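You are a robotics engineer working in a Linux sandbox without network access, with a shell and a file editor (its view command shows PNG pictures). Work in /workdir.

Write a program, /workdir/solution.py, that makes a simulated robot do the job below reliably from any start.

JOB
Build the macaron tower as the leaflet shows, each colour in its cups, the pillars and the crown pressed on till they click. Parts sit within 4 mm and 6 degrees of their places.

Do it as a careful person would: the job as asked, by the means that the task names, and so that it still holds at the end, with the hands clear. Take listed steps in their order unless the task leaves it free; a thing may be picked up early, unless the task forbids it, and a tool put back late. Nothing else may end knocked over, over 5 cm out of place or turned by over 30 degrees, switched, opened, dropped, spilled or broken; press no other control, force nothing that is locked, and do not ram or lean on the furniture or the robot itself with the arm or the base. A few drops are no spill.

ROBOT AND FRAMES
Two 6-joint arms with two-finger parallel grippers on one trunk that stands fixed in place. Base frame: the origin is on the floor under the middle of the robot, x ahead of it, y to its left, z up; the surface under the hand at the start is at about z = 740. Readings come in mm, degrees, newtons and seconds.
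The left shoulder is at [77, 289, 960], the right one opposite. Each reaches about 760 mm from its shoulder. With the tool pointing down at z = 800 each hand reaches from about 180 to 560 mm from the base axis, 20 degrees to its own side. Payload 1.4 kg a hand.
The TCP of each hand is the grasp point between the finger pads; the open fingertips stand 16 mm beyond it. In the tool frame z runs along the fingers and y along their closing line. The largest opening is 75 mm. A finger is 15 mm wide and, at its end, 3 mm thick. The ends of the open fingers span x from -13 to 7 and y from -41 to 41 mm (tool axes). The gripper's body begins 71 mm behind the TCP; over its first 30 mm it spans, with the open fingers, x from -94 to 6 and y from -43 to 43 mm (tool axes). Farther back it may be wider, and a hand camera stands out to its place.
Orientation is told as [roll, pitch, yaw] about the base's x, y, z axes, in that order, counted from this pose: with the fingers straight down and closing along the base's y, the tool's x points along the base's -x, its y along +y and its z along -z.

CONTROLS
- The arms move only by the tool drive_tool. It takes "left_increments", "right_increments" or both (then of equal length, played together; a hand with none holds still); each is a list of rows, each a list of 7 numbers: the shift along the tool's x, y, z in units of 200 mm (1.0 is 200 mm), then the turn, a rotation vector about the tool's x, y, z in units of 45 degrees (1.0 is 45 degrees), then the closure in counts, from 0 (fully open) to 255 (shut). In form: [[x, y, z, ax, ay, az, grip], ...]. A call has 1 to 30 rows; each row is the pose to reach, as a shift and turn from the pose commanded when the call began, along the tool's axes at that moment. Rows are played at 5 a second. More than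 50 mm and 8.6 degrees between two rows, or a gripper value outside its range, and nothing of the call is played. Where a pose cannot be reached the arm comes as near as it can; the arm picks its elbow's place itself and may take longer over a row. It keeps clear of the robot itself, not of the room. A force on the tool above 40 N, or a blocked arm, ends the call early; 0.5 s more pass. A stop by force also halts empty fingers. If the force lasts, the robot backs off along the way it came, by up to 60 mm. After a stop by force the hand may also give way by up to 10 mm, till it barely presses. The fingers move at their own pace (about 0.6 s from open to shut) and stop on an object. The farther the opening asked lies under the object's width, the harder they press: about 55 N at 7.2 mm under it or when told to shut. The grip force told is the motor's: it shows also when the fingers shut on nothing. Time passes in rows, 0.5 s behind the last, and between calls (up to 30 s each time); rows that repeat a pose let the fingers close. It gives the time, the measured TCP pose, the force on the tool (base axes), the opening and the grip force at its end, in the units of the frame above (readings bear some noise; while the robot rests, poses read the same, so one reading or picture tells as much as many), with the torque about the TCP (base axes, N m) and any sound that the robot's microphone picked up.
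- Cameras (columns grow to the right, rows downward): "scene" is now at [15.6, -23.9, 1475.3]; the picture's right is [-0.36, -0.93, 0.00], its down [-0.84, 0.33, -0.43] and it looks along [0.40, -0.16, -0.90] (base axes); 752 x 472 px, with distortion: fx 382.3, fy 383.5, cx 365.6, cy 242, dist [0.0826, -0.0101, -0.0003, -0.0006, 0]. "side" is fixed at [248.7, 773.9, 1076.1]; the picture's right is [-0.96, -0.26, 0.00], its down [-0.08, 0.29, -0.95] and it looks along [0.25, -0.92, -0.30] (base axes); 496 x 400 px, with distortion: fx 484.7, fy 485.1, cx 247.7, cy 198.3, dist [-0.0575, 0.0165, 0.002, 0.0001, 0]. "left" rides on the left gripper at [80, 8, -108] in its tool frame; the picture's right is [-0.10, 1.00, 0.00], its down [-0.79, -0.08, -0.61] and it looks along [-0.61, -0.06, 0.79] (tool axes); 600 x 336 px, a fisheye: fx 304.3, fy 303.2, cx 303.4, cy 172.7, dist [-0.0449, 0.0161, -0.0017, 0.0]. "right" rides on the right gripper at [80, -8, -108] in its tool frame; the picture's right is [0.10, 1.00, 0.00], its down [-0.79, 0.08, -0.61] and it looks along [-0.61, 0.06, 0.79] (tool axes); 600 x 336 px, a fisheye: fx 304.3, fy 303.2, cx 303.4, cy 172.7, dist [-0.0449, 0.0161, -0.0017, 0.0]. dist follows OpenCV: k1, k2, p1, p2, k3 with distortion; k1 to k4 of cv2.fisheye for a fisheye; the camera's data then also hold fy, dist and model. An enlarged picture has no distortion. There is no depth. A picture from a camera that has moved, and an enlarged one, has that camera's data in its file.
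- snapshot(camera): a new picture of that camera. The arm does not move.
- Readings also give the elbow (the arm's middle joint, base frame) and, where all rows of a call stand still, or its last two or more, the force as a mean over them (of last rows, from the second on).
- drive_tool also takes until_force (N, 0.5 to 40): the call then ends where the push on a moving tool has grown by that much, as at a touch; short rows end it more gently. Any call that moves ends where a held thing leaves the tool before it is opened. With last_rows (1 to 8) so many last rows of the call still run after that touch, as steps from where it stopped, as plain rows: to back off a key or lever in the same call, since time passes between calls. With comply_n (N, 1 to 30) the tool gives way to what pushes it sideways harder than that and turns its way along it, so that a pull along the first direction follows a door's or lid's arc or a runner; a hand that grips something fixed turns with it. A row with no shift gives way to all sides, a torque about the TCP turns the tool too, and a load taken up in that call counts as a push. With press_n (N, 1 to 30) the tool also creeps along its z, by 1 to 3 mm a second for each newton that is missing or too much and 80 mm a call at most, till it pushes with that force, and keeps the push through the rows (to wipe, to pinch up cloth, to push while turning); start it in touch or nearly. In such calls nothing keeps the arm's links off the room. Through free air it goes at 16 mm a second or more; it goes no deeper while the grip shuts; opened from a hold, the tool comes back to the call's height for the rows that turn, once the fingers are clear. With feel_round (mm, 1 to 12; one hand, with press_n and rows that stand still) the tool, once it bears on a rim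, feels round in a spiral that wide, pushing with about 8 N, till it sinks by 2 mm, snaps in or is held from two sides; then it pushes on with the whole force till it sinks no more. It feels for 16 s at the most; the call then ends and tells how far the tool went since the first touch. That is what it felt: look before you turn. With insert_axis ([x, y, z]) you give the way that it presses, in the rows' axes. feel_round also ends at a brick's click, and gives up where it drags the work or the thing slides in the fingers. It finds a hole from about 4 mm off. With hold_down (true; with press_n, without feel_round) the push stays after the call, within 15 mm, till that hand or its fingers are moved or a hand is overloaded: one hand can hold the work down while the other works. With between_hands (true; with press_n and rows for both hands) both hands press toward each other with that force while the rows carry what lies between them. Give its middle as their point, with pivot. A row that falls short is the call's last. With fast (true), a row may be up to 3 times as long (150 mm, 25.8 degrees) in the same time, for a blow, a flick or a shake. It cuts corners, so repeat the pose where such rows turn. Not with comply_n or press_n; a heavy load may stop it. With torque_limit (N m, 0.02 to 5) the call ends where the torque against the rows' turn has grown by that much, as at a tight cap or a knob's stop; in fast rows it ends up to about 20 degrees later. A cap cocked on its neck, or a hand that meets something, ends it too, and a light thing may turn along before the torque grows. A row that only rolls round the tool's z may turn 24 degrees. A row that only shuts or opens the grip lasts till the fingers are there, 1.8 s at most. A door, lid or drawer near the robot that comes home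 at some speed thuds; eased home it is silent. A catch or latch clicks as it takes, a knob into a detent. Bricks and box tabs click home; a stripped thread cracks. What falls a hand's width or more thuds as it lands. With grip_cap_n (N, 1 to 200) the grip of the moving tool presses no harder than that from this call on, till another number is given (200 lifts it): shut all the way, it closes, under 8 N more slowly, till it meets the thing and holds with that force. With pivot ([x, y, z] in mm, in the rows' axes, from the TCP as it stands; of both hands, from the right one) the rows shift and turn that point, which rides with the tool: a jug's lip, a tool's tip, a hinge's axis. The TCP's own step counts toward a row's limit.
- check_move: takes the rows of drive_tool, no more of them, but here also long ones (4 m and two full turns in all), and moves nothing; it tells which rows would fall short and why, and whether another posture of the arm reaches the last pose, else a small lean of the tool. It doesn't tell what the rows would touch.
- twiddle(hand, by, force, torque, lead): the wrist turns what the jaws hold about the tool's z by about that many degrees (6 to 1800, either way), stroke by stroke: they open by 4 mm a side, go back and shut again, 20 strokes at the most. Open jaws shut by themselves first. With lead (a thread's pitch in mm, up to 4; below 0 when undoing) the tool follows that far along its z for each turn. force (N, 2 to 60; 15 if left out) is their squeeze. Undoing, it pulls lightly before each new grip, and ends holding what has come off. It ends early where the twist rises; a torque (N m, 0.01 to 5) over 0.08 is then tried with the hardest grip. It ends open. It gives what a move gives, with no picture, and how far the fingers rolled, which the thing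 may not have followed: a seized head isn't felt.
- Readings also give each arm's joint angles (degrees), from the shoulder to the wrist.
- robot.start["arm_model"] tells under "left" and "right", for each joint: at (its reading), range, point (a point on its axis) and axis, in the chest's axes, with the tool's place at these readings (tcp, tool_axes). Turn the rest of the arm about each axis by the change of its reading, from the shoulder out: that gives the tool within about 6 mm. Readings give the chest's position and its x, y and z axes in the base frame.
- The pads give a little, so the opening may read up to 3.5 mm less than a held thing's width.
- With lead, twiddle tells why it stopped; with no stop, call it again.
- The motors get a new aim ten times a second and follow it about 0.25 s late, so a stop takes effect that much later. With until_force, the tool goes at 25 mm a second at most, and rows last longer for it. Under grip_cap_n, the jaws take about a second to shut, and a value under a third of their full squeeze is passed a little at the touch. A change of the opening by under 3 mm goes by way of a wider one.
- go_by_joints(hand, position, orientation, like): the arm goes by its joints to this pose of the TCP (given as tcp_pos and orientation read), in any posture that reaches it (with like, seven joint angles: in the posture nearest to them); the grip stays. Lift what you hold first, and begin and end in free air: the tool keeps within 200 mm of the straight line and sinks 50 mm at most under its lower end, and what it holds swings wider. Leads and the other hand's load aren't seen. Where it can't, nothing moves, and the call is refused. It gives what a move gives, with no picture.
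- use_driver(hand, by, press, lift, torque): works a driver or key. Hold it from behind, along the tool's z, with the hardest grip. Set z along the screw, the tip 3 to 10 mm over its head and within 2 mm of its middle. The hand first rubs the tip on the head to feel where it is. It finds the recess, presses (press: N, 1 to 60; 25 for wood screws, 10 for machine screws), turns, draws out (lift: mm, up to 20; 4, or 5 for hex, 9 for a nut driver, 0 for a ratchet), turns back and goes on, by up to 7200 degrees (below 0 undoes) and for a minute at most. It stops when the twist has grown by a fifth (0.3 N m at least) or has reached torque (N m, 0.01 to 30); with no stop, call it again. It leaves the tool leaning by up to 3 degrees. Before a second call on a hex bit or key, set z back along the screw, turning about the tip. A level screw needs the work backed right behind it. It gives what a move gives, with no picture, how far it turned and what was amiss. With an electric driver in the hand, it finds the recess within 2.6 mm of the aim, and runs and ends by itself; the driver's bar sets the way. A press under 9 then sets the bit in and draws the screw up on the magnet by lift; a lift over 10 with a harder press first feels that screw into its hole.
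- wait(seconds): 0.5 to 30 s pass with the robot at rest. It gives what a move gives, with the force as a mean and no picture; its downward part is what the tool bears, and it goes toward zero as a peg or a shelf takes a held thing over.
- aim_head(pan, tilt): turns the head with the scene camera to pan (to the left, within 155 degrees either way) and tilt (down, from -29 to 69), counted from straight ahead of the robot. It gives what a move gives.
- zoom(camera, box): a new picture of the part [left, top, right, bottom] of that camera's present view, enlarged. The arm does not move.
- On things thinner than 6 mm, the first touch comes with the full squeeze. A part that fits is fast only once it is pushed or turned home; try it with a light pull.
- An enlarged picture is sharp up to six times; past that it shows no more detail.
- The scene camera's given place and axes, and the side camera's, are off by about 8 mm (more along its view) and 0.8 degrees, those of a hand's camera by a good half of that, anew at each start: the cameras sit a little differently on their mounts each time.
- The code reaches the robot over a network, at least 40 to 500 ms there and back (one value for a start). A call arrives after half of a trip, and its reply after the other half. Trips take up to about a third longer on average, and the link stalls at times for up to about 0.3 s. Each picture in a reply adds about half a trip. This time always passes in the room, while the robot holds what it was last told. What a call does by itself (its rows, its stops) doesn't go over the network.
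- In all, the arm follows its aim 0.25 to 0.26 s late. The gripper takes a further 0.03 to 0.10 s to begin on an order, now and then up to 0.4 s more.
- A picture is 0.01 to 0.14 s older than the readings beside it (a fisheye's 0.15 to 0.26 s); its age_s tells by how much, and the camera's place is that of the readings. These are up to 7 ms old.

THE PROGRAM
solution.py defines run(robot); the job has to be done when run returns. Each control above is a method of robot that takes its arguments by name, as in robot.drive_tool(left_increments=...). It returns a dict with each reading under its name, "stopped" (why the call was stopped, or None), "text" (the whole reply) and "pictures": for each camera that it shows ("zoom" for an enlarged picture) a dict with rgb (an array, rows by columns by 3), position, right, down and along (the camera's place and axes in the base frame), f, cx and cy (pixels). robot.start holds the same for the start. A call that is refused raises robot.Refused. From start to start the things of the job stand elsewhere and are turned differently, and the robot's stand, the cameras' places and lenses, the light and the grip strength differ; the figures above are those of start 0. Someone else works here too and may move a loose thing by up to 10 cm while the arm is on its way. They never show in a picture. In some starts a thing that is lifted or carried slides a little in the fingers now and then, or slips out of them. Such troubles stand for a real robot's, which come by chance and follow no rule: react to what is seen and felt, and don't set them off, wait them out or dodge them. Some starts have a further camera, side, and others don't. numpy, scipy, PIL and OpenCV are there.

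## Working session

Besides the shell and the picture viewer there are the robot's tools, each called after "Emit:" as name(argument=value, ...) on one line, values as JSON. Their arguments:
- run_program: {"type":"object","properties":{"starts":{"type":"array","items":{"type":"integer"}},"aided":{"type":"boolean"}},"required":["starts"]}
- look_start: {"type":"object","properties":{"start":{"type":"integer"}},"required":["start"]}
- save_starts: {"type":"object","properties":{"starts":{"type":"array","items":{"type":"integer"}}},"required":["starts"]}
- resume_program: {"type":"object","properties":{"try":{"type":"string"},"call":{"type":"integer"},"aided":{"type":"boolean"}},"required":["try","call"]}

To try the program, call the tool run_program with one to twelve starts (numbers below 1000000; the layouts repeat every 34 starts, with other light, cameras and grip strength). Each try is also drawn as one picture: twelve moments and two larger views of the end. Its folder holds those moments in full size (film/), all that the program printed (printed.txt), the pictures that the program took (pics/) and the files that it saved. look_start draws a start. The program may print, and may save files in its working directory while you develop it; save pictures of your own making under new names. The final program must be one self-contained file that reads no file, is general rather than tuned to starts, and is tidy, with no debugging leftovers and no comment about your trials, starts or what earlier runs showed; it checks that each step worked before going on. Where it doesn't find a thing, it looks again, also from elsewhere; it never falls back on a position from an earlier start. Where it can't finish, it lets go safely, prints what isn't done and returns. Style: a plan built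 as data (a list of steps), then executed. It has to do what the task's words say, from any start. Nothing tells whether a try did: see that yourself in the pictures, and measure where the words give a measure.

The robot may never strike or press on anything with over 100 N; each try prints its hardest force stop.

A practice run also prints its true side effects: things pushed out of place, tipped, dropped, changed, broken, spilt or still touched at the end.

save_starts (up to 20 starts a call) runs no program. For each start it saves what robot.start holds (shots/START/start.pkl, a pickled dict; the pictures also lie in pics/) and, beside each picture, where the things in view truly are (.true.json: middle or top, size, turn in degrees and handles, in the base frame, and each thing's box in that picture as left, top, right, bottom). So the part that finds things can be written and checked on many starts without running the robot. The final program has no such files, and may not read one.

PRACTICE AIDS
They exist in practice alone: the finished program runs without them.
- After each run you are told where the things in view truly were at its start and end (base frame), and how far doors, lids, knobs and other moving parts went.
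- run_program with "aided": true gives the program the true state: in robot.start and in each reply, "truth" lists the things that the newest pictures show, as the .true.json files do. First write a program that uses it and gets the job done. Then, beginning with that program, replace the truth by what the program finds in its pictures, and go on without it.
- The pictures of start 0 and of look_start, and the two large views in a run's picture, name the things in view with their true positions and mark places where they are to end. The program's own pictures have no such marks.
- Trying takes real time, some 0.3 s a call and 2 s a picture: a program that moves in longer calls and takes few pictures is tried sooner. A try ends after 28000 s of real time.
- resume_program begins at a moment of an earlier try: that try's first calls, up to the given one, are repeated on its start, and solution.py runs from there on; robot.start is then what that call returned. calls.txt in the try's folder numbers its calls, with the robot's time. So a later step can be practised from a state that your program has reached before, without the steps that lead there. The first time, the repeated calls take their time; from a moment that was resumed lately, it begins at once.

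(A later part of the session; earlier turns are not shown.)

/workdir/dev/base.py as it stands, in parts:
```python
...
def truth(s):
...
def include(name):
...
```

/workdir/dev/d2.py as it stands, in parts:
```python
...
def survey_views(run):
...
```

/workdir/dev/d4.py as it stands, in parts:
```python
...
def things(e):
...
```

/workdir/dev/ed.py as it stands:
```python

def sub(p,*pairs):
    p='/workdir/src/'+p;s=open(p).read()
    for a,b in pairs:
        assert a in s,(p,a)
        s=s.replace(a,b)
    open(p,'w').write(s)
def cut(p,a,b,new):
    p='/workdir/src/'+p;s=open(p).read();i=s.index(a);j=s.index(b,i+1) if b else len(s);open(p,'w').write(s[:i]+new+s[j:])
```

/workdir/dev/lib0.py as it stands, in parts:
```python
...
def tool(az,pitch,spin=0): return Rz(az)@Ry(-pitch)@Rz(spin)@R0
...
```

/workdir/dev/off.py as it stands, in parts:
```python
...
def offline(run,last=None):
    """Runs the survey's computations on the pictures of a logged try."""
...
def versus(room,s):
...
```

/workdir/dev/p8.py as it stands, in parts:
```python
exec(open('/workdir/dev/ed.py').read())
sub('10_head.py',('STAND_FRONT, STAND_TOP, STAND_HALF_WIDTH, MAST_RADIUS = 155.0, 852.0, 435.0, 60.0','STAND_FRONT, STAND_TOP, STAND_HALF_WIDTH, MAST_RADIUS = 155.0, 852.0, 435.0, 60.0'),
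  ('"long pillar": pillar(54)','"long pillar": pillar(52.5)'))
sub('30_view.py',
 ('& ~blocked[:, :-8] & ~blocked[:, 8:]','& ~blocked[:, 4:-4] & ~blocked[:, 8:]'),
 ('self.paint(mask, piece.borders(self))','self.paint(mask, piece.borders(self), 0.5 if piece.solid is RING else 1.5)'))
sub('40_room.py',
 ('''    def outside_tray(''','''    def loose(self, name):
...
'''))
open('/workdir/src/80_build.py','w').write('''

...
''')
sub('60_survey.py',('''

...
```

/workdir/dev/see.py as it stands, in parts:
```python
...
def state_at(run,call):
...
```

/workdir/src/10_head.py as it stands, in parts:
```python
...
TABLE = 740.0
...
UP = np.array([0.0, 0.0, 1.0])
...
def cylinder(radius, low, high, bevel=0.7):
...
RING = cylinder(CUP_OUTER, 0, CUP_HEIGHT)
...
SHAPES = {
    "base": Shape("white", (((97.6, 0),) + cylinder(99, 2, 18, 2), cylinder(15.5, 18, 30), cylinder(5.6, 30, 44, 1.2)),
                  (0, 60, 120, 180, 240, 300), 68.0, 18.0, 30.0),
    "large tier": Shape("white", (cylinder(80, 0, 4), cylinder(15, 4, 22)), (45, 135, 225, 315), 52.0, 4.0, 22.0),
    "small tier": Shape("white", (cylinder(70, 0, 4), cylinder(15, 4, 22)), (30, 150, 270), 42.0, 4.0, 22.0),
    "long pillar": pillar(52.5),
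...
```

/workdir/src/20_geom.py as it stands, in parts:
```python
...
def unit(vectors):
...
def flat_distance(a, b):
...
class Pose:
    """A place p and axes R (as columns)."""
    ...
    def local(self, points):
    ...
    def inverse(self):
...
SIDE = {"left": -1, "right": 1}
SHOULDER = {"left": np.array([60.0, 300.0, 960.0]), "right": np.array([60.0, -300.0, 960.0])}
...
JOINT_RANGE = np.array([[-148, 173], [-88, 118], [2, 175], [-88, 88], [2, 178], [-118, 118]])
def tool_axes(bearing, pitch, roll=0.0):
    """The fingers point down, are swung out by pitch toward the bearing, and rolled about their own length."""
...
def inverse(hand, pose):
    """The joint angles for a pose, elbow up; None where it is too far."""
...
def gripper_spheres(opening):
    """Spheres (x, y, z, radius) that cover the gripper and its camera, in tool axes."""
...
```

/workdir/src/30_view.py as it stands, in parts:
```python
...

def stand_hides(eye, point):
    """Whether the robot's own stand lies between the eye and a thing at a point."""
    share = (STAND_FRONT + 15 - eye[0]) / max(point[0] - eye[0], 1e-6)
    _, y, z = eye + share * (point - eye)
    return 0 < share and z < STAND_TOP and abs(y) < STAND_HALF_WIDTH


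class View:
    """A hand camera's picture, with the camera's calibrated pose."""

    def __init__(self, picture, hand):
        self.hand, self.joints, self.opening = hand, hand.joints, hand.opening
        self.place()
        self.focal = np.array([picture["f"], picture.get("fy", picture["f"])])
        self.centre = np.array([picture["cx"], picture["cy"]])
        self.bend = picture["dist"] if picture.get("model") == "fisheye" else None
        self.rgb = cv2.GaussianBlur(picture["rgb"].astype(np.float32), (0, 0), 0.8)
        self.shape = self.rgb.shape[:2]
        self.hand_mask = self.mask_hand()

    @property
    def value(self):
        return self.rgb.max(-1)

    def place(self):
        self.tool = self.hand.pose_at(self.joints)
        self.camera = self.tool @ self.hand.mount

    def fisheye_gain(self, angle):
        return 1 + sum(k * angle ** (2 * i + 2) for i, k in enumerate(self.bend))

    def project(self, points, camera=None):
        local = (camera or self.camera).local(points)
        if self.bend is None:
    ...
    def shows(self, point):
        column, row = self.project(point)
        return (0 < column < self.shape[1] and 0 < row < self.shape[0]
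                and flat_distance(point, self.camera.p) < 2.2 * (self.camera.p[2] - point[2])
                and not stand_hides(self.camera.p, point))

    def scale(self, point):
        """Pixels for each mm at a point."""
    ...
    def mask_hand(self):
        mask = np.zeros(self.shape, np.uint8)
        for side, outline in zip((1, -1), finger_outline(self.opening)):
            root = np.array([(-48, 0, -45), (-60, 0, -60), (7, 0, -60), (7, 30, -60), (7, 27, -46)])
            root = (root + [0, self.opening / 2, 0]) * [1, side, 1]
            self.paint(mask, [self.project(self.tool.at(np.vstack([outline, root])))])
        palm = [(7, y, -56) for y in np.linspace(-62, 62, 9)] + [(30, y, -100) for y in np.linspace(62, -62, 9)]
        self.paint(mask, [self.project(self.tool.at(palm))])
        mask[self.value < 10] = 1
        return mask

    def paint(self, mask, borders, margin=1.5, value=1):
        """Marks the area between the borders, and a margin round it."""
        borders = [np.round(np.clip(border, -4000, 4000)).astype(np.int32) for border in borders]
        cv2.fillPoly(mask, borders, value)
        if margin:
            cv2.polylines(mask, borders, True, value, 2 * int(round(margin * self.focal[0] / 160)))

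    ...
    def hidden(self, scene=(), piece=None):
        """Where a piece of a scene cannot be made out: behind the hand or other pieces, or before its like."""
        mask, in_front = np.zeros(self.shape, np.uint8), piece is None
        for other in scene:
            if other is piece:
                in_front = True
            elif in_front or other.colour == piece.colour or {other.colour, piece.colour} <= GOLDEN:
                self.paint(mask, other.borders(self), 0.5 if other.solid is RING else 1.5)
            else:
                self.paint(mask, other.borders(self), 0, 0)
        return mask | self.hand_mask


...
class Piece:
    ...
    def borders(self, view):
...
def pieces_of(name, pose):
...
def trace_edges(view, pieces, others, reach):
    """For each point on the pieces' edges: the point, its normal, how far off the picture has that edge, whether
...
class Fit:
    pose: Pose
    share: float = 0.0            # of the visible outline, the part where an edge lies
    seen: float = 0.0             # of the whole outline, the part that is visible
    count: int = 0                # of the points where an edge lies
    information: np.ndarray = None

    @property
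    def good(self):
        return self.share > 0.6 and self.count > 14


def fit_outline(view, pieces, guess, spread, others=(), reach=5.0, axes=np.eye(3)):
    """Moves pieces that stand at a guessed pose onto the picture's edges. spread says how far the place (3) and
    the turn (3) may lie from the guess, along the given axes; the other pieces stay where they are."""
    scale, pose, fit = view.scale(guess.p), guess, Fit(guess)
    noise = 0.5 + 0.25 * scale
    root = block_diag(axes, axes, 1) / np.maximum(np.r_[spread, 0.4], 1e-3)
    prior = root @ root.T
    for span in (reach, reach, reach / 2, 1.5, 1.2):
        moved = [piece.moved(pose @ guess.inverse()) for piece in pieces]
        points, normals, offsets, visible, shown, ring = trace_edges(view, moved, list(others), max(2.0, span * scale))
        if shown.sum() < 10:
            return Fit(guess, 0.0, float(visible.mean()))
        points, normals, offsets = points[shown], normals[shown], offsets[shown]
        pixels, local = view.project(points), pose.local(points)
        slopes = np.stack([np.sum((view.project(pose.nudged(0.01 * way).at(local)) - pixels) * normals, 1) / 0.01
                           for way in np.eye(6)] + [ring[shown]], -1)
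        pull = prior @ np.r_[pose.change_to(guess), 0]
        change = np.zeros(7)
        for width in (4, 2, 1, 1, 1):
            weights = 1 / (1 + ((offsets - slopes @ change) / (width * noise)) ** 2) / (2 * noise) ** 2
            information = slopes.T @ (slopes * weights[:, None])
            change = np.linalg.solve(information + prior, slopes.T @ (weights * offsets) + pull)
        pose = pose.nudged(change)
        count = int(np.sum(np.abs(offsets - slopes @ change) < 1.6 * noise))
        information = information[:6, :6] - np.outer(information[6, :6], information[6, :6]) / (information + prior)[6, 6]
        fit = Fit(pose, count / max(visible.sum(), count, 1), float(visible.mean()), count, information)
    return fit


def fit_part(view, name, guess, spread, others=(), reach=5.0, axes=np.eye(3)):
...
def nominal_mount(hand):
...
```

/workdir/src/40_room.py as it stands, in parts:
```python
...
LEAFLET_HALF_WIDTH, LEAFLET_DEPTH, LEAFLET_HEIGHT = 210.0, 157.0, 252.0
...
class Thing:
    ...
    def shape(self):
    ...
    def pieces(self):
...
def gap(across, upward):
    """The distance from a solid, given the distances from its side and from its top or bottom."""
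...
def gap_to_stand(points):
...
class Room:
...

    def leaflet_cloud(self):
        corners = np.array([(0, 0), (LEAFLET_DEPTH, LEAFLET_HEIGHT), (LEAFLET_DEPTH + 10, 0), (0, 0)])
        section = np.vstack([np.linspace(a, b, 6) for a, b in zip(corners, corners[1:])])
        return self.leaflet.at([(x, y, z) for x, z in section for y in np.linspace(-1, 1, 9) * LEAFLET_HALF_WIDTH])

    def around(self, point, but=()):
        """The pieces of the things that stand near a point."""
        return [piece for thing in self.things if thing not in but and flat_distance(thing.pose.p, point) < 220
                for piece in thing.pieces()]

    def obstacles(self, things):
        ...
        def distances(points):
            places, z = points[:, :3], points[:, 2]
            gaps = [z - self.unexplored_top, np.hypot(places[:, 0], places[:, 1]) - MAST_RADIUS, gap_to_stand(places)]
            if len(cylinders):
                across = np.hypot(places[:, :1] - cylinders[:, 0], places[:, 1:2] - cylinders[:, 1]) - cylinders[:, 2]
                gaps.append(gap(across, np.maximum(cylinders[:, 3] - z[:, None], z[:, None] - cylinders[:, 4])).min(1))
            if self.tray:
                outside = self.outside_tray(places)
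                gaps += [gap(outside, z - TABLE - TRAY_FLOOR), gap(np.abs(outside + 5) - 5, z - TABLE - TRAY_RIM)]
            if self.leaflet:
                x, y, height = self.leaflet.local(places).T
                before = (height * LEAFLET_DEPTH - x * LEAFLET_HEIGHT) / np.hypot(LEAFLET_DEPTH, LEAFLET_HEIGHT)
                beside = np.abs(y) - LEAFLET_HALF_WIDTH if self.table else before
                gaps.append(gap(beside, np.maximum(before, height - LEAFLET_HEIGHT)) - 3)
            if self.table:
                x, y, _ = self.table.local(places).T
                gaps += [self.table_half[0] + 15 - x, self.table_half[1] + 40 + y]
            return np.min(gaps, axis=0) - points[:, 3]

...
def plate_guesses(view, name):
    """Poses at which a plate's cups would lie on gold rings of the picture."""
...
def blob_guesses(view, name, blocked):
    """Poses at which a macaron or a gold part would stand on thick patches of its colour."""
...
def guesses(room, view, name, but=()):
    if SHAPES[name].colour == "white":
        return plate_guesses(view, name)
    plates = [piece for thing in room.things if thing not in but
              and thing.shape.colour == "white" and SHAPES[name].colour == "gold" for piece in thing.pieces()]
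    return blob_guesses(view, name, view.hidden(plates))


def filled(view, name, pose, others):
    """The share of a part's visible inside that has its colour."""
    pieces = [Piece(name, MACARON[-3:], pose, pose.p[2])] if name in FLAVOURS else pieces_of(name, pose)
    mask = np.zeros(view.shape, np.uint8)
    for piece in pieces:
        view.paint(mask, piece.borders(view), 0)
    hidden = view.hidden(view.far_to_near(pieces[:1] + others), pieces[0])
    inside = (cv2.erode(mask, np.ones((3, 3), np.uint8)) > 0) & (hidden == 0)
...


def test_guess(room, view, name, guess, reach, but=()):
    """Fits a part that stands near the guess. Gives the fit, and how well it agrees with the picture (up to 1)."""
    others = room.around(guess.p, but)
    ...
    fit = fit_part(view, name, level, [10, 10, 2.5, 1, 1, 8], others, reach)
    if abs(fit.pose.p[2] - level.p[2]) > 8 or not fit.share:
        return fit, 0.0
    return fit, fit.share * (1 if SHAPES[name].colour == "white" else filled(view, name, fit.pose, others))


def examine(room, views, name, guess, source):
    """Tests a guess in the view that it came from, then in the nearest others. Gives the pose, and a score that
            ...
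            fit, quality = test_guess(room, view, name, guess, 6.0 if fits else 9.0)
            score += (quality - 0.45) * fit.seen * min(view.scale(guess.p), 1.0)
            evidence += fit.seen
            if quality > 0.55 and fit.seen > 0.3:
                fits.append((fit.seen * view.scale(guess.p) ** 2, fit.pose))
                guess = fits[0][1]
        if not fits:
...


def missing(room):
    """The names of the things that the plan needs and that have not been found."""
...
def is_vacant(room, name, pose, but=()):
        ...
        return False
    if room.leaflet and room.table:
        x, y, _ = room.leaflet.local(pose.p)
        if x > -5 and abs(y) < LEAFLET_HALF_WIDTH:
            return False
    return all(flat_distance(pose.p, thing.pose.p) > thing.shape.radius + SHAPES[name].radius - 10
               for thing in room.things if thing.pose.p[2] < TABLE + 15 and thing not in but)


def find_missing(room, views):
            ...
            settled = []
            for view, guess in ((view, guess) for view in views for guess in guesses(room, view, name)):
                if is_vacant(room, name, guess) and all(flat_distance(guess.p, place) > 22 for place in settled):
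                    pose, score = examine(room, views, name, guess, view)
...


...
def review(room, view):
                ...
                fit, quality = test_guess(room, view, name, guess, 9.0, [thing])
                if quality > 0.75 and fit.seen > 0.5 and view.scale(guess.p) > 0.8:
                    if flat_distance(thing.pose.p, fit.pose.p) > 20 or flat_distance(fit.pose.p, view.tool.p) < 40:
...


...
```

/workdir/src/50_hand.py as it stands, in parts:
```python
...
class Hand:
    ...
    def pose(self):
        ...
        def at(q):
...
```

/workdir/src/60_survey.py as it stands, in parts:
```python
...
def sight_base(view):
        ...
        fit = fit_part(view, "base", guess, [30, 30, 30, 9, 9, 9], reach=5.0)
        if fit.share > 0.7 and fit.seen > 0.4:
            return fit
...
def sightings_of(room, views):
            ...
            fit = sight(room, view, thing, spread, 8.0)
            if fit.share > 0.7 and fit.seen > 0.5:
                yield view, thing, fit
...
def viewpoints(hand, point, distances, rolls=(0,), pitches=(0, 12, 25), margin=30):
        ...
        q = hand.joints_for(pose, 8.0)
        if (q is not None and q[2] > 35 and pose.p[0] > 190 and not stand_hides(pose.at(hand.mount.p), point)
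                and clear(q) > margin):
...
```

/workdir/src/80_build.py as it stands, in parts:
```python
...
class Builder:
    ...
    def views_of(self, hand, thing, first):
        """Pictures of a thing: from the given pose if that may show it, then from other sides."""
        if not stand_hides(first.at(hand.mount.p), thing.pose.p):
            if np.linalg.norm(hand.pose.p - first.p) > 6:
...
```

```bash
cd /workdir; cat > dev/x.py <<'E'
exec(open('/workdir/dev/ed.py').read())
cut('30_view.py','def stand_hides','class View','')
sub('30_view.py',('and not stand_hides(self.camera.p, point))','and self.hand.room.is_in_sight(self.camera.p, point))'),
('''        palm = [(7, y, -56) for y in np.linspace(-62, 62, 9)] + [(30, y, -100) for y in np.linspace(62, -62, 9)]
        self.paint(mask, [self.project(self.tool.at(palm))])
''','''        palm = [(7, y, -56) for y in np.linspace(-62, 62, 9)] + [(30, y, -100) for y in np.linspace(62, -62, 9)]
        self.paint(mask, [self.project(self.tool.at(palm))], margin)
'''),('self.paint(mask, [self.project(self.tool.at(np.vstack([outline, root])))])','self.paint(mask, [self.project(self.tool.at(np.vstack([outline, root])))], margin)'),
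('''        mask = np.zeros(self.shape, np.uint8)
        for side, outline''','''        mask, margin = np.zeros(self.shape, np.uint8), self.focal[0] / 110
        for side, outline'''),
('''margin=1.5, value=1):
        """Marks the area between the borders, and a margin round it."""''','''margin=0.0, value=1):
        """Marks the area between the borders, and a margin of so many pixels round it."""'''),
('''        if margin:
            cv2.polylines(mask, borders, True, value, 2 * int(round(margin * self.focal[0] / 160)))''','''        if margin > 0.5:
            cv2.polylines(mask, borders, True, value, 2 * round(margin))'''),
('''                self.paint(mask, other.borders(self), 0.5 if other.solid is RING else 1.5)
''','''                doubt = 0.5 if other.solid is RING or piece and other.pose is piece.pose else 1.5
                self.paint(mask, other.borders(self), doubt * self.focal[0] / np.linalg.norm(other.pose.p - self.camera.p))
'''),
('''    seen: float = 0.0             # of the whole outline, the part that is visible
    count: int = 0                # of the points where an edge lies
''','''    visible: int = 0              # how many of the outline's points ought to show
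    count: int = 0                # at how many of them an edge lies
'''),('''    share: float = 0.0            # of the visible outline, the part where an edge lies
''',''),('''    @property
    def good(self):''','''    @property
    def share(self):
        return self.count / max(self.visible, self.count, 1)

    @property
    def good(self):'''),('Fit(guess, 0.0, float(visible.mean()))','Fit(guess, visible.sum())'),
('fit = Fit(pose, count / max(visible.sum(), count, 1), float(visible.mean()), count, information)','fit = Fit(pose, visible.sum(), count, information)'),
('''        moved = [piece.moved(pose @ guess.inverse()) for piece in pieces]
''','''        motion = pose @ guess.inverse()
        moved = [piece.moved(motion) for piece in pieces]
'''),('other.pose is piece.pose','np.array_equal(other.pose.p, piece.pose.p)'))
cut('40_room.py','    def leaflet_cloud','    def around','''    def gap_to_leaflet(self, points):
        if not self.leaflet:
            return np.full(len(points), np.inf)
        x, y, height = self.leaflet.local(points).T
        before = (height * LEAFLET_DEPTH - x * LEAFLET_HEIGHT) / np.hypot(LEAFLET_DEPTH, LEAFLET_HEIGHT)
        beside = np.abs(y) - LEAFLET_HALF_WIDTH if self.table else before
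        return gap(beside, np.maximum(before, height - LEAFLET_HEIGHT))

    def is_in_sight(self, eye, point):
        """Whether neither the robot's stand nor the leaflet lies between an eye and a point."""
        line = np.linspace(eye, point + 10 * UP, 30)
        return gap_to_stand(line).min() > 8 and not (self.table and self.gap_to_leaflet(line).min() < 0)

''')
cut('40_room.py','''            if self.leaflet:
                x, y, height''','            if self.table:\n                x, y, _ = self.table','')
sub('40_room.py',('''MAST_RADIUS, gap_to_stand(places)]''','''MAST_RADIUS, gap_to_stand(places),
                    self.gap_to_leaflet(places) - 3]'''),
('view.paint(mask, piece.borders(view), 0)','view.paint(mask, piece.borders(view))'),
('''            score += (quality - 0.45) * fit.seen * min(view.scale(guess.p), 1.0)
            evidence += fit.seen
            if quality > 0.55 and fit.seen > 0.3:
                fits.append((fit.seen * view.scale(guess.p) ** 2, fit.pose))''','''            seen = min(fit.visible / 70, 1.0)
            score += (quality - 0.45) * seen * min(view.scale(guess.p), 1.0)
            evidence += seen
            if quality > 0.55 and seen > 0.35:
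                fits.append((fit.count * view.scale(guess.p) ** 2, fit.pose))'''),
('quality > 0.75 and fit.seen > 0.5 and','quality > 0.75 and fit.count > 30 and'),
('''    if room.leaflet and room.table:
        x, y, _ = room.leaflet.local(pose.p)
        if x > -5 and abs(y) < LEAFLET_HALF_WIDTH:
            return False
''',''),
('''for guess in guesses(room, view, name)):
                if is_vacant''','''for guess in guesses(room, view, name)):
                if is_vacant'''),
('''    if SHAPES[name].colour == "white":
        return plate_guesses(view, name)
    plates = [piece for thing in room.things if thing not in but
              and thing.shape.colour == "white" and SHAPES[name].colour == "gold" for piece in thing.pieces()]
    return blob_guesses(view, name, view.hidden(plates))
''','''    plates = [piece for thing in room.things if thing not in but
              and thing.shape.colour == "white" and SHAPES[name].colour == "gold" for piece in thing.pieces()]
    found = plate_guesses(view, name) if SHAPES[name].colour == "white" else blob_guesses(view, name, view.hidden(plates))
    return [guess for guess in found if room.is_in_sight(view.camera.p, guess.p)]
'''))
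sub('60_survey.py',('fit.share > 0.7 and fit.seen > 0.4','fit.share > 0.7 and fit.count > 180'),('fit.share > 0.7 and fit.seen > 0.5','fit.share > 0.7 and fit.count > (120 if thing.shape.colour == "white" else 32)'),
('not stand_hides(pose.at(hand.mount.p), point)','hand.room.is_in_sight(pose.at(hand.mount.p), point)'))
sub('80_build.py',('not stand_hides(first.at(hand.mount.p), thing.pose.p)','self.room.is_in_sight(first.at(hand.mount.p), thing.pose.p)'))
E
python dev/x.py; cat > dev/d9.py <<'E'
# offline surveys against the truth
exec(open('/workdir/dev/base.py').read());include('off')
import resource
for run in sys.argv[1:]:
    c0=min(pickle.load(open(f'/workdir/runs/{run}/states.pkl','rb')));load0=load
    load=lambda r:load0(r)[:c0+1]
    t=time.time();room,H,views,shots,S=offline(run);load=load0
    x,res,names=versus(room,int(run.split('start')[1]));n=np.linalg.norm(res,axis=1)
    print(run,'%.0fs'%(time.time()-t),'missing',dict(missing(room)),'shift',x,'rms %.1f max %.1f %s'%(np.sqrt((n**2).mean()),n.max(),names[n.argmax()]),'gold',[(t.name[:2],sum(s[1] is t for s in S)) for t in room.things if t.shape.colour=='gold'],'MB',resource.getrusage(0).ru_maxrss//1024,flush=True)
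E
(python dev/d9.py 021_start{3,6,12,4,11} > dev/o1.txt 2>&1 &) ; python dev/d9.py 021_start17 020_start{0,1,2,8,31}; sleep 5; cat dev/o1.txt
```

```text
021_start17 23s missing {'large tier': 1} shift [-7.96  0.79  0.27] rms 55.2 max 213.6 small tier gold [('cr', 9), ('sh', 10), ('lo', 12)] MB 197
020_start0 26s missing {} shift [  9.22 -19.47  -2.37] rms 2.0 max 4.6 large tier gold [('cr', 12), ('sh', 7), ('lo', 8)] MB 242
020_start1 28s missing {} shift [-0.52 -2.15 -0.13] rms 1.8 max 5.2 large tier gold [('cr', 11), ('lo', 12), ('sh', 12)] MB 245
020_start2 23s missing {} shift [ 5.88 -4.96 -0.44] rms 1.6 max 4.6 large tier gold [('cr', 9), ('sh', 8), ('lo', 6)] MB 250
020_start8 23s missing {} shift [12.18 -4.85 -0.73] rms 2.1 max 6.6 large tier gold [('sh', 7), ('cr', 10), ('lo', 10)] MB 250
020_start31 22s missing {} shift [ 7.6  -2.65  0.06] rms 1.5 max 4.3 large tier gold [('lo', 12), ('sh', 13), ('cr', 11)] MB 251
021_start3 21s missing {} shift [10.17 -7.51 -0.7 ] rms 1.8 max 3.6 pink gold [('cr', 10), ('lo', 5), ('sh', 5)] MB 196
021_start6 22s missing {} shift [  5.26 -16.11  -1.55] rms 2.2 max 4.3 large tier gold [('lo', 4), ('cr', 11), ('sh', 8)] MB 240
021_start12 21s missing {} shift [-6.97 -9.93 -1.36] rms 2.2 max 4.4 large tier gold [('lo', 10), ('cr', 9), ('sh', 11)] MB 242
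021_start4 24s missing {} shift [ -4.89 -10.78  -1.3 ] rms 2.1 max 5.6 large tier gold [('sh', 12), ('cr', 11), ('lo', 8)] MB 243
021_start11 24s missing {'large tier': 1} shift [-0.32 -8.   -0.75] rms 70.2 max 271.7 small tier gold [('cr', 13), ('sh', 15), ('lo', 8)] MB 244
```

```bash
cd /workdir; cat > dev/d8.py <<'E'
exec(open('/workdir/dev/base.py').read());include('d2')
for run,name,P in (('021_start11','large tier',[439,-603,740]),('021_start17','large tier',[448,-611,740])):
    b,V=survey_views(run);room=b.room;print(run,name,room.table.p,room.table_half,room.leaflet.p);room.things=room.things[:1]
    for k,v in enumerate(V):
        for g in guesses(room,v,name):
                f,q=test_guess(room,v,name,g,9.0);print(' ',k,'scale %.2f'%v.scale(g.p),g.p,'vacant',is_vacant(room,name,g),'->',f.pose.p,'share %.2f seen %d n %d q %.2f'%(f.share,f.visible,f.count,q),examine(room,V,name,g,v)[1])
E
python dev/d8.py | head -30
```

```text
021_start11 large tier [ 566.93 -198.79  740.  ] [274.65 543.37] [ 657. -251.  740.]
  0 scale 0.48 [ 444.59 -598.3   742.29] vacant True -> [ 447.35 -602.84  739.13] share 0.97 seen 336 n 327 q 0.97 1.3358038745669052
  0 scale 0.48 [ 444.37 -598.    742.59] vacant True -> [ 447.34 -602.83  739.14] share 0.97 seen 336 n 327 q 0.97 1.336054562187623
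  1 scale 0.67 [ 497.51 -194.57  756.4 ] vacant False -> [ 497.51 -194.57  740.  ] share 0.00 seen 170 n 0 q 0.00 -1.0
  1 scale 0.69 [ 465.58 -184.81  765.9 ] vacant False -> [ 465.58 -184.81  740.  ] share 0.00 seen 175 n 0 q 0.00 -1.0
  2 scale 0.82 [ 465.25 -177.46  758.11] vacant False -> [ 465.25 -177.46  740.  ] share 0.00 seen 182 n 0 q 0.00 -1.0
  2 scale 0.83 [ 490.44 -198.45  763.58] vacant False -> [ 490.44 -198.45  740.  ] share 0.00 seen 177 n 0 q 0.00 -1.0
  3 scale 0.65 [ 478.84 -165.    746.05] vacant False -> [ 478.84 -165.    740.  ] share 0.00 seen 85 n 0 q 0.00 -1.0
  3 scale 0.65 [ 478.3  -165.5   746.46] vacant False -> [ 478.3 -165.5  740. ] share 0.00 seen 77 n 0 q 0.00 -1.0
  4 scale 0.71 [ 434.33 -190.85  757.23] vacant False -> [ 441.9  -189.54  740.59] share 0.07 seen 197 n 13 q 0.07 -1.0
  4 scale 0.68 [ 442.12 -220.94  735.87] vacant False -> [ 434.12 -221.52  739.52] share 0.09 seen 209 n 19 q 0.09 -1.0
  5 scale 0.81 [ 475.84 -157.22  755.82] vacant False -> [ 475.84 -157.22  740.  ] share 0.00 seen 169 n 0 q 0.00 -1.0
  5 scale 0.81 [ 475.58 -157.16  756.08] vacant False -> [ 475.58 -157.16  740.  ] share 0.00 seen 173 n 0 q 0.00 -1.0
  6 scale 0.60 [ 522.73 -195.76  729.79] vacant False -> [ 522.73 -195.76  740.  ] share 0.00 seen 107 n 0 q 0.00 -1.0
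  6 scale 0.60 [ 523.79 -151.23  728.77] vacant False -> [ 523.79 -151.23  740.  ] share 0.00 seen 111 n 0 q 0.00 -1.0
  7 scale 0.67 [ 447.56 -601.1   740.29] vacant True -> [ 446.23 -600.88  743.12] share 1.00 seen 351 n 350 q 1.00 1.3436088223469358
  7 scale 0.67 [ 447.54 -601.1   740.31] vacant True -> [ 446.23 -600.88  743.12] share 1.00 seen 351 n 350 q 1.00 1.343629855345927
  8 scale 1.00 [ 446.28 -601.11  744.61] vacant True -> [ 446.85 -600.55  743.99] share 0.97 seen 247 n 240 q 0.97 1.3467540057330423
  8 scale 1.00 [ 446.27 -601.11  744.61] vacant True -> [ 446.85 -600.55  743.99] share 0.97 seen 247 n 240 q 0.97 1.3467540090892913
  9 scale 0.84 [ 482.28 -146.07  765.6 ] vacant False -> [ 482.28 -146.07  740.  ] share 0.00 seen 153 n 0 q 0.00 -1.0
  9 scale 0.80 [ 464.   -175.57  752.11] vacant False -> [ 464.   -175.57  740.  ] share 0.00 seen 176 n 0 q 0.00 -1.0
  10 scale 0.67 [ 499.97 -154.98  755.34] vacant False -> [ 505.07 -164.58  740.82] share 0.18 seen 106 n 19 q 0.18 -1.0
  10 scale 0.67 [ 499.87 -154.49  755.83] vacant False -> [ 505.09 -164.63  740.84] share 0.18 seen 108 n 19 q 0.18 -1.0
  11 scale 0.66 [ 478.84 -163.18  748.28] vacant False -> [ 478.84 -163.18  740.  ] share 0.00 seen 143 n 0 q 0.00 -1.0
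  11 scale 0.67 [ 506.95 -163.23  759.65] vacant False -> [ 506.95 -163.23  740.  ] share 0.00 seen 165 n 0 q 0.00 -1.0
  12 scale 0.81 [ 476.76 -156.87  755.45] vacant False -> [ 470.9  -166.08  740.54] share 0.21 seen 112 n 23 q 0.21 -1.0
  12 scale 0.79 [ 495.08 -163.48  746.64] vacant False -> [ 495.29 -165.47  741.1 ] share 0.18 seen 115 n 21 q 0.18 -1.0
  13 scale 0.65 [ 478.39 -177.05  743.29] vacant False -> [ 479.79 -176.74  740.65] share 0.13 seen 103 n 13 q 0.13 -1.0
  13 scale 0.67 [ 476.07 -155.76  756.95] vacant False -> [ 486.42 -156.78  740.69] share 0.18 seen 94 n 17 q 0.18 -1.0
  14 scale 0.80 [ 476.62 -195.57  753.22] vacant False -> [ 457.97 -191.42  740.48] share 0.21 seen 126 n 26 q 0.21 -1.0Exception ignored on flushing sys.stdout:
BrokenPipeError: [Errno 32] Broken pipe
```

```bash
cd /workdir; cat > dev/x.py <<'E'
exec(open('/workdir/dev/ed.py').read())
sub('40_room.py',('''    if abs(fit.pose.p[2] - level.p[2]) > 8 or not fit.share:
        return fit, 0.0
    return fit, fit.share * (1 if SHAPES[name].colour == "white" else filled(view, name, fit.pose, others))
''','''    if abs(fit.pose.p[2] - level.p[2]) > 15 or not fit.count:
        return fit, 0.0
    return fit, fit.share * (fit.share if SHAPES[name].colour == "white" else filled(view, name, fit.pose, others))
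'''))
sub('10_head.py',('cylinder(80, 0, 4), cylinder(15, 4, 22)), (45, 135, 225, 315), 52.0, 4.0','cylinder(80, 0, 5), cylinder(15, 5, 22)), (45, 135, 225, 315), 52.0, 5.0'),
('cylinder(70, 0, 4), cylinder(15, 4, 22)), (30, 150, 270), 42.0, 4.0','cylinder(70, 0, 5), cylinder(15, 5, 22)), (30, 150, 270), 42.0, 5.0'))
E
python dev/x.py; cat > dev/d10.py <<'E'
# dimensions of the plates: residuals (mm, outward positive) of rim and rings after a free fit
exec(open('/workdir/dev/base.py').read());include('see')
from collections import defaultdict
R=defaultdict(list)
for run in sys.argv[1:]:
  V=pickle.load(open(f'/workdir/runs/{run}/views.pkl','rb'));c0=min(pickle.load(open(f'/workdir/runs/{run}/states.pkl','rb')))
  for c in V:
    if c<c0: continue
    b,v,e=state_at(run,c)
    for t in b.room.things:
        if t.shape.colour=='white' and t is not v.hand.load and (not t.built or t is b.room.deck) and v.shows(t.pose.p) and np.linalg.norm(t.pose.p-v.camera.p)<290 and (t.pose.p[2]-v.camera.p[2])<-150:
            oth=b.room.around(t.pose.p,[t]);f=fit_part(v,t.name,t.pose,[5,5,8,1,1,4],oth,4)
            if f.share<.9 or f.count<len(t.shape.cups)*45+50: continue
            P=pieces_of(t.name,f.pose);R[t.name,'z'].append(f.pose.p[2]-t.pose.p[2]);key=t.name+(' zoom' if e['c']=='zoom' else '')
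            for p in P:
                if p.colour=='white' and not p.is_plate: continue
                pts,N,o,vis,sh,_=trace_edges(v,[p],oth+[q for q in P if q is not p],1.5*v.scale(t.pose.p));o=o/np.array([v.scale(x) for x in pts])
                loc=p.pose.local(pts);far=(pts-p.pose.p)@unit((p.pose.p-v.camera.p)*[1,1,0])/np.hypot(*loc.T[:2])
                if p.solid is RING:
                    rad=unit(loc*[1,1,0])@unit(f.pose.local(p.pose.p)*[1,1,0]);inner=np.arange(len(pts))>=36
                    for nm,m in(('outer',~inner),('inner',inner)):
                        for side,mm in(('near',far<-.7),('side',abs(far)<.4),('far',far>.7)): R[key,nm+' '+side]+=list(o[m&mm&sh])
                    R[key,'circle']+=list((o*np.sign(rad)*np.where(inner,-1,1))[sh&(abs(rad)>.8)])
                else:
                    for side,mm in(('near',far<-.7),('side',abs(far)<.4),('far',far>.7)): R[key,('rim ' if p.is_plate else 'pin ')+side]+=list(o[mm&sh])
for k in sorted(R):
    if len(R[k]): print(k,len(R[k]),'%.2f %.2f'%(np.median(R[k]),np.std(R[k])))
E
python dev/d10.py 020_start{1,2,8,31}
```

```text
('base', 'circle') 1179 -0.01 0.27
('base', 'inner far') 328 -0.16 0.31
('base', 'inner near') 337 -0.18 0.22
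('base', 'inner side') 326 -0.09 0.17
('base', 'outer far') 352 -0.05 0.25
('base', 'outer near') 482 0.02 0.30
('base', 'outer side') 423 0.03 0.20
('base', 'pin far') 79 -0.16 0.13
('base', 'pin near') 78 -0.37 0.12
('base', 'pin side') 236 -0.22 0.15
('base', 'rim far') 76 0.09 0.17
('base', 'rim near') 166 -0.17 0.48
('base', 'rim side') 160 -0.02 0.17
('base', 'z') 10 0.43 1.23
('large tier', 'circle') 1004 0.00 0.22
('large tier', 'inner far') 277 0.01 0.21
('large tier', 'inner near') 289 -0.09 0.24
('large tier', 'inner side') 296 0.01 0.11
('large tier', 'outer far') 297 0.10 0.17
('large tier', 'outer near') 323 0.03 0.26
('large tier', 'outer side') 339 0.15 0.14
('large tier', 'rim far') 74 0.00 0.15
('large tier', 'rim near') 65 -0.10 0.43
('large tier', 'rim side') 212 -0.08 0.14
('large tier', 'z') 10 0.96 2.21
('small tier', 'circle') 62 0.37 0.39
('small tier', 'inner far') 14 0.20 0.41
('small tier', 'inner near') 24 0.05 0.36
('small tier', 'inner side') 24 -0.00 0.36
('small tier', 'outer far') 14 0.06 0.29
('small tier', 'outer near') 26 -1.00 0.75
('small tier', 'outer side') 28 -0.17 0.29
('small tier', 'rim far') 13 -0.35 0.21
('small tier', 'rim near') 5 -0.76 0.12
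('small tier', 'rim side') 22 -0.70 0.19
('small tier', 'z') 1 1.75 0.00
```

```bash
cd /workdir; cat > dev/d11.py <<'E'
exec(open('/workdir/dev/base.py').read())
mount=nominal_mount('left')
def reach(axes_of,tip_z,opening,bend=24):
    """farthest fingertip-middle distance; lowest heights"""
    sp=np.vstack([gripper_spheres(opening),np.r_[mount.at([0,0,-13]),16]])
    best=None
    for d in np.arange(640,775,1.):
        A=axes_of;tip=SHOULDER['left']*[1,1,0]+[d,0,TABLE+tip_z];P=Pose(tip-A@[2,0,16],A);q=inverse('left',P)
        if q is None or q[2]<bend or np.any(q<JOINT_RANGE[:,0]+3) or np.any(q>JOINT_RANGE[:,1]-3): continue
        z=P.at(sp[:,:3])[:,2]-sp[:,3]-TABLE;best=d,z[-1],z[:-1][sp[:-1,2]<-40].min(),z[:-1][sp[:-1,2]>-40].min()
    return best
for roll in (0,15,25,35,45):
    for pitch in (50,55,60,65,70):
        out=[(reach(tool_axes(sw,pitch,roll),13,50),sw) for sw in (-12,-6,0,6,12)];out=[o for o in out if o[0]]
        b,sw=max(out,key=lambda o:o[0][0]);A=tool_axes(sw,pitch,roll)
        print('roll',roll,'pitch',pitch,'swing',sw,'tips at %.0f camera %.0f body %.0f finger %.0f'%b,'closing line tilt %.0f'%np.degrees(np.arcsin(A[2,1])))
for roll in (60,90,112):
    for pitch in (55,65,75):
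        out=[(reach(tool_axes(sw,pitch,roll),27,0),sw) for sw in (-12,-6,0,6,12)];out=[o for o in out if o[0]]
        b,sw=max(out,key=lambda o:o[0][0]);print('TOP roll',roll,'pitch',pitch,'swing',sw,'tips at %.0f camera %.0f body %.0f finger %.0f'%b)
for s in range(34):
    T=truth(s);far=[(n,int(min(flat_distance(p.p,SHOULDER[h]) for h in SIDE))) for n,p in T];far=[f for f in far if f[1]>695]
    if far: print(s,far)
E
python dev/d11.py
```

```text
roll 0 pitch 50 swing -6 tips at 700 camera 17 body 45 finger 9 closing line tilt 0
roll 0 pitch 55 swing 0 tips at 717 camera 4 body 35 finger 9 closing line tilt 0
roll 0 pitch 60 swing 0 tips at 731 camera -10 body 22 finger 9 closing line tilt 0
roll 0 pitch 65 swing 0 tips at 743 camera -24 body 9 finger 8 closing line tilt 0
roll 0 pitch 70 swing 0 tips at 753 camera -38 body -3 finger 8 closing line tilt 0
roll 15 pitch 50 swing 6 tips at 702 camera 18 body 35 finger 4 closing line tilt -11
roll 15 pitch 55 swing 6 tips at 718 camera 4 body 30 finger 3 closing line tilt -12
roll 15 pitch 60 swing 0 tips at 732 camera -10 body 24 finger 3 closing line tilt -13
roll 15 pitch 65 swing 0 tips at 744 camera -24 body 11 finger 2 closing line tilt -14
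roll 15 pitch 70 swing 6 tips at 754 camera -37 body -1 finger 2 closing line tilt -14
roll 25 pitch 50 swing 6 tips at 704 camera 21 body 29 finger 0 closing line tilt -19
roll 25 pitch 55 swing 6 tips at 720 camera 7 body 23 finger -0 closing line tilt -20
roll 25 pitch 60 swing 6 tips at 734 camera -7 body 17 finger -1 closing line tilt -21
roll 25 pitch 65 swing 6 tips at 746 camera -20 body 11 finger -2 closing line tilt -23
roll 25 pitch 70 swing 6 tips at 755 camera -34 body 2 finger -2 closing line tilt -23
roll 35 pitch 50 swing 6 tips at 708 camera 26 body 23 finger -2 closing line tilt -26
roll 35 pitch 55 swing 6 tips at 723 camera 12 body 17 finger -4 closing line tilt -28
roll 35 pitch 60 swing 6 tips at 737 camera -1 body 11 finger -4 closing line tilt -30
roll 35 pitch 65 swing 6 tips at 748 camera -15 body 5 finger -5 closing line tilt -31
roll 35 pitch 70 swing 6 tips at 757 camera -28 body -1 finger -6 closing line tilt -33
roll 45 pitch 50 swing 12 tips at 712 camera 32 body 18 finger -5 closing line tilt -33
roll 45 pitch 55 swing 12 tips at 727 camera 19 body 12 finger -6 closing line tilt -35
roll 45 pitch 60 swing 12 tips at 740 camera 6 body 5 finger -7 closing line tilt -38
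roll 45 pitch 65 swing 12 tips at 751 camera -7 body -1 finger -8 closing line tilt -40
roll 45 pitch 70 swing 12 tips at 759 camera -20 body -7 finger -9 closing line tilt -42
TOP roll 60 pitch 55 swing 12 tips at 735 camera 47 body 38 finger 23
TOP roll 60 pitch 65 swing 12 tips at 757 camera 22 body 26 finger 22
TOP roll 60 pitch 75 swing 12 tips at 769 camera -3 body 14 finger 20
TOP roll 90 pitch 55 swing 12 tips at 747 camera 81 body 37 finger 25
TOP roll 90 pitch 65 swing 12 tips at 765 camera 60 body 25 finger 24
TOP roll 90 pitch 75 swing 12 tips at 771 camera 37 body 6 finger 20
TOP roll 112 pitch 55 swing 6 tips at 753 camera 108 body 17 finger 22
TOP roll 112 pitch 65 swing 6 tips at 766 camera 90 body -1 finger 21
TOP roll 112 pitch 75 swing 6 tips at 768 camera 69 body -21 finger 11
4 [('green', 701)]
6 [('brown', 732)]
11 [('small tier', 733), ('brown', 728), ('green', 718)]
12 [('small tier', 721), ('yellow', 699)]
16 [('pink', 734)]
17 [('small tier', 699), ('pink', 707)]
21 [('brown', 726)]
23 [('pink', 724), ('yellow', 698)]
24 [('pink', 738)]
27 [('small tier', 714), ('purple', 738)]
29 [('pink', 715), ('green', 738)]
32 [('yellow', 703)]
```

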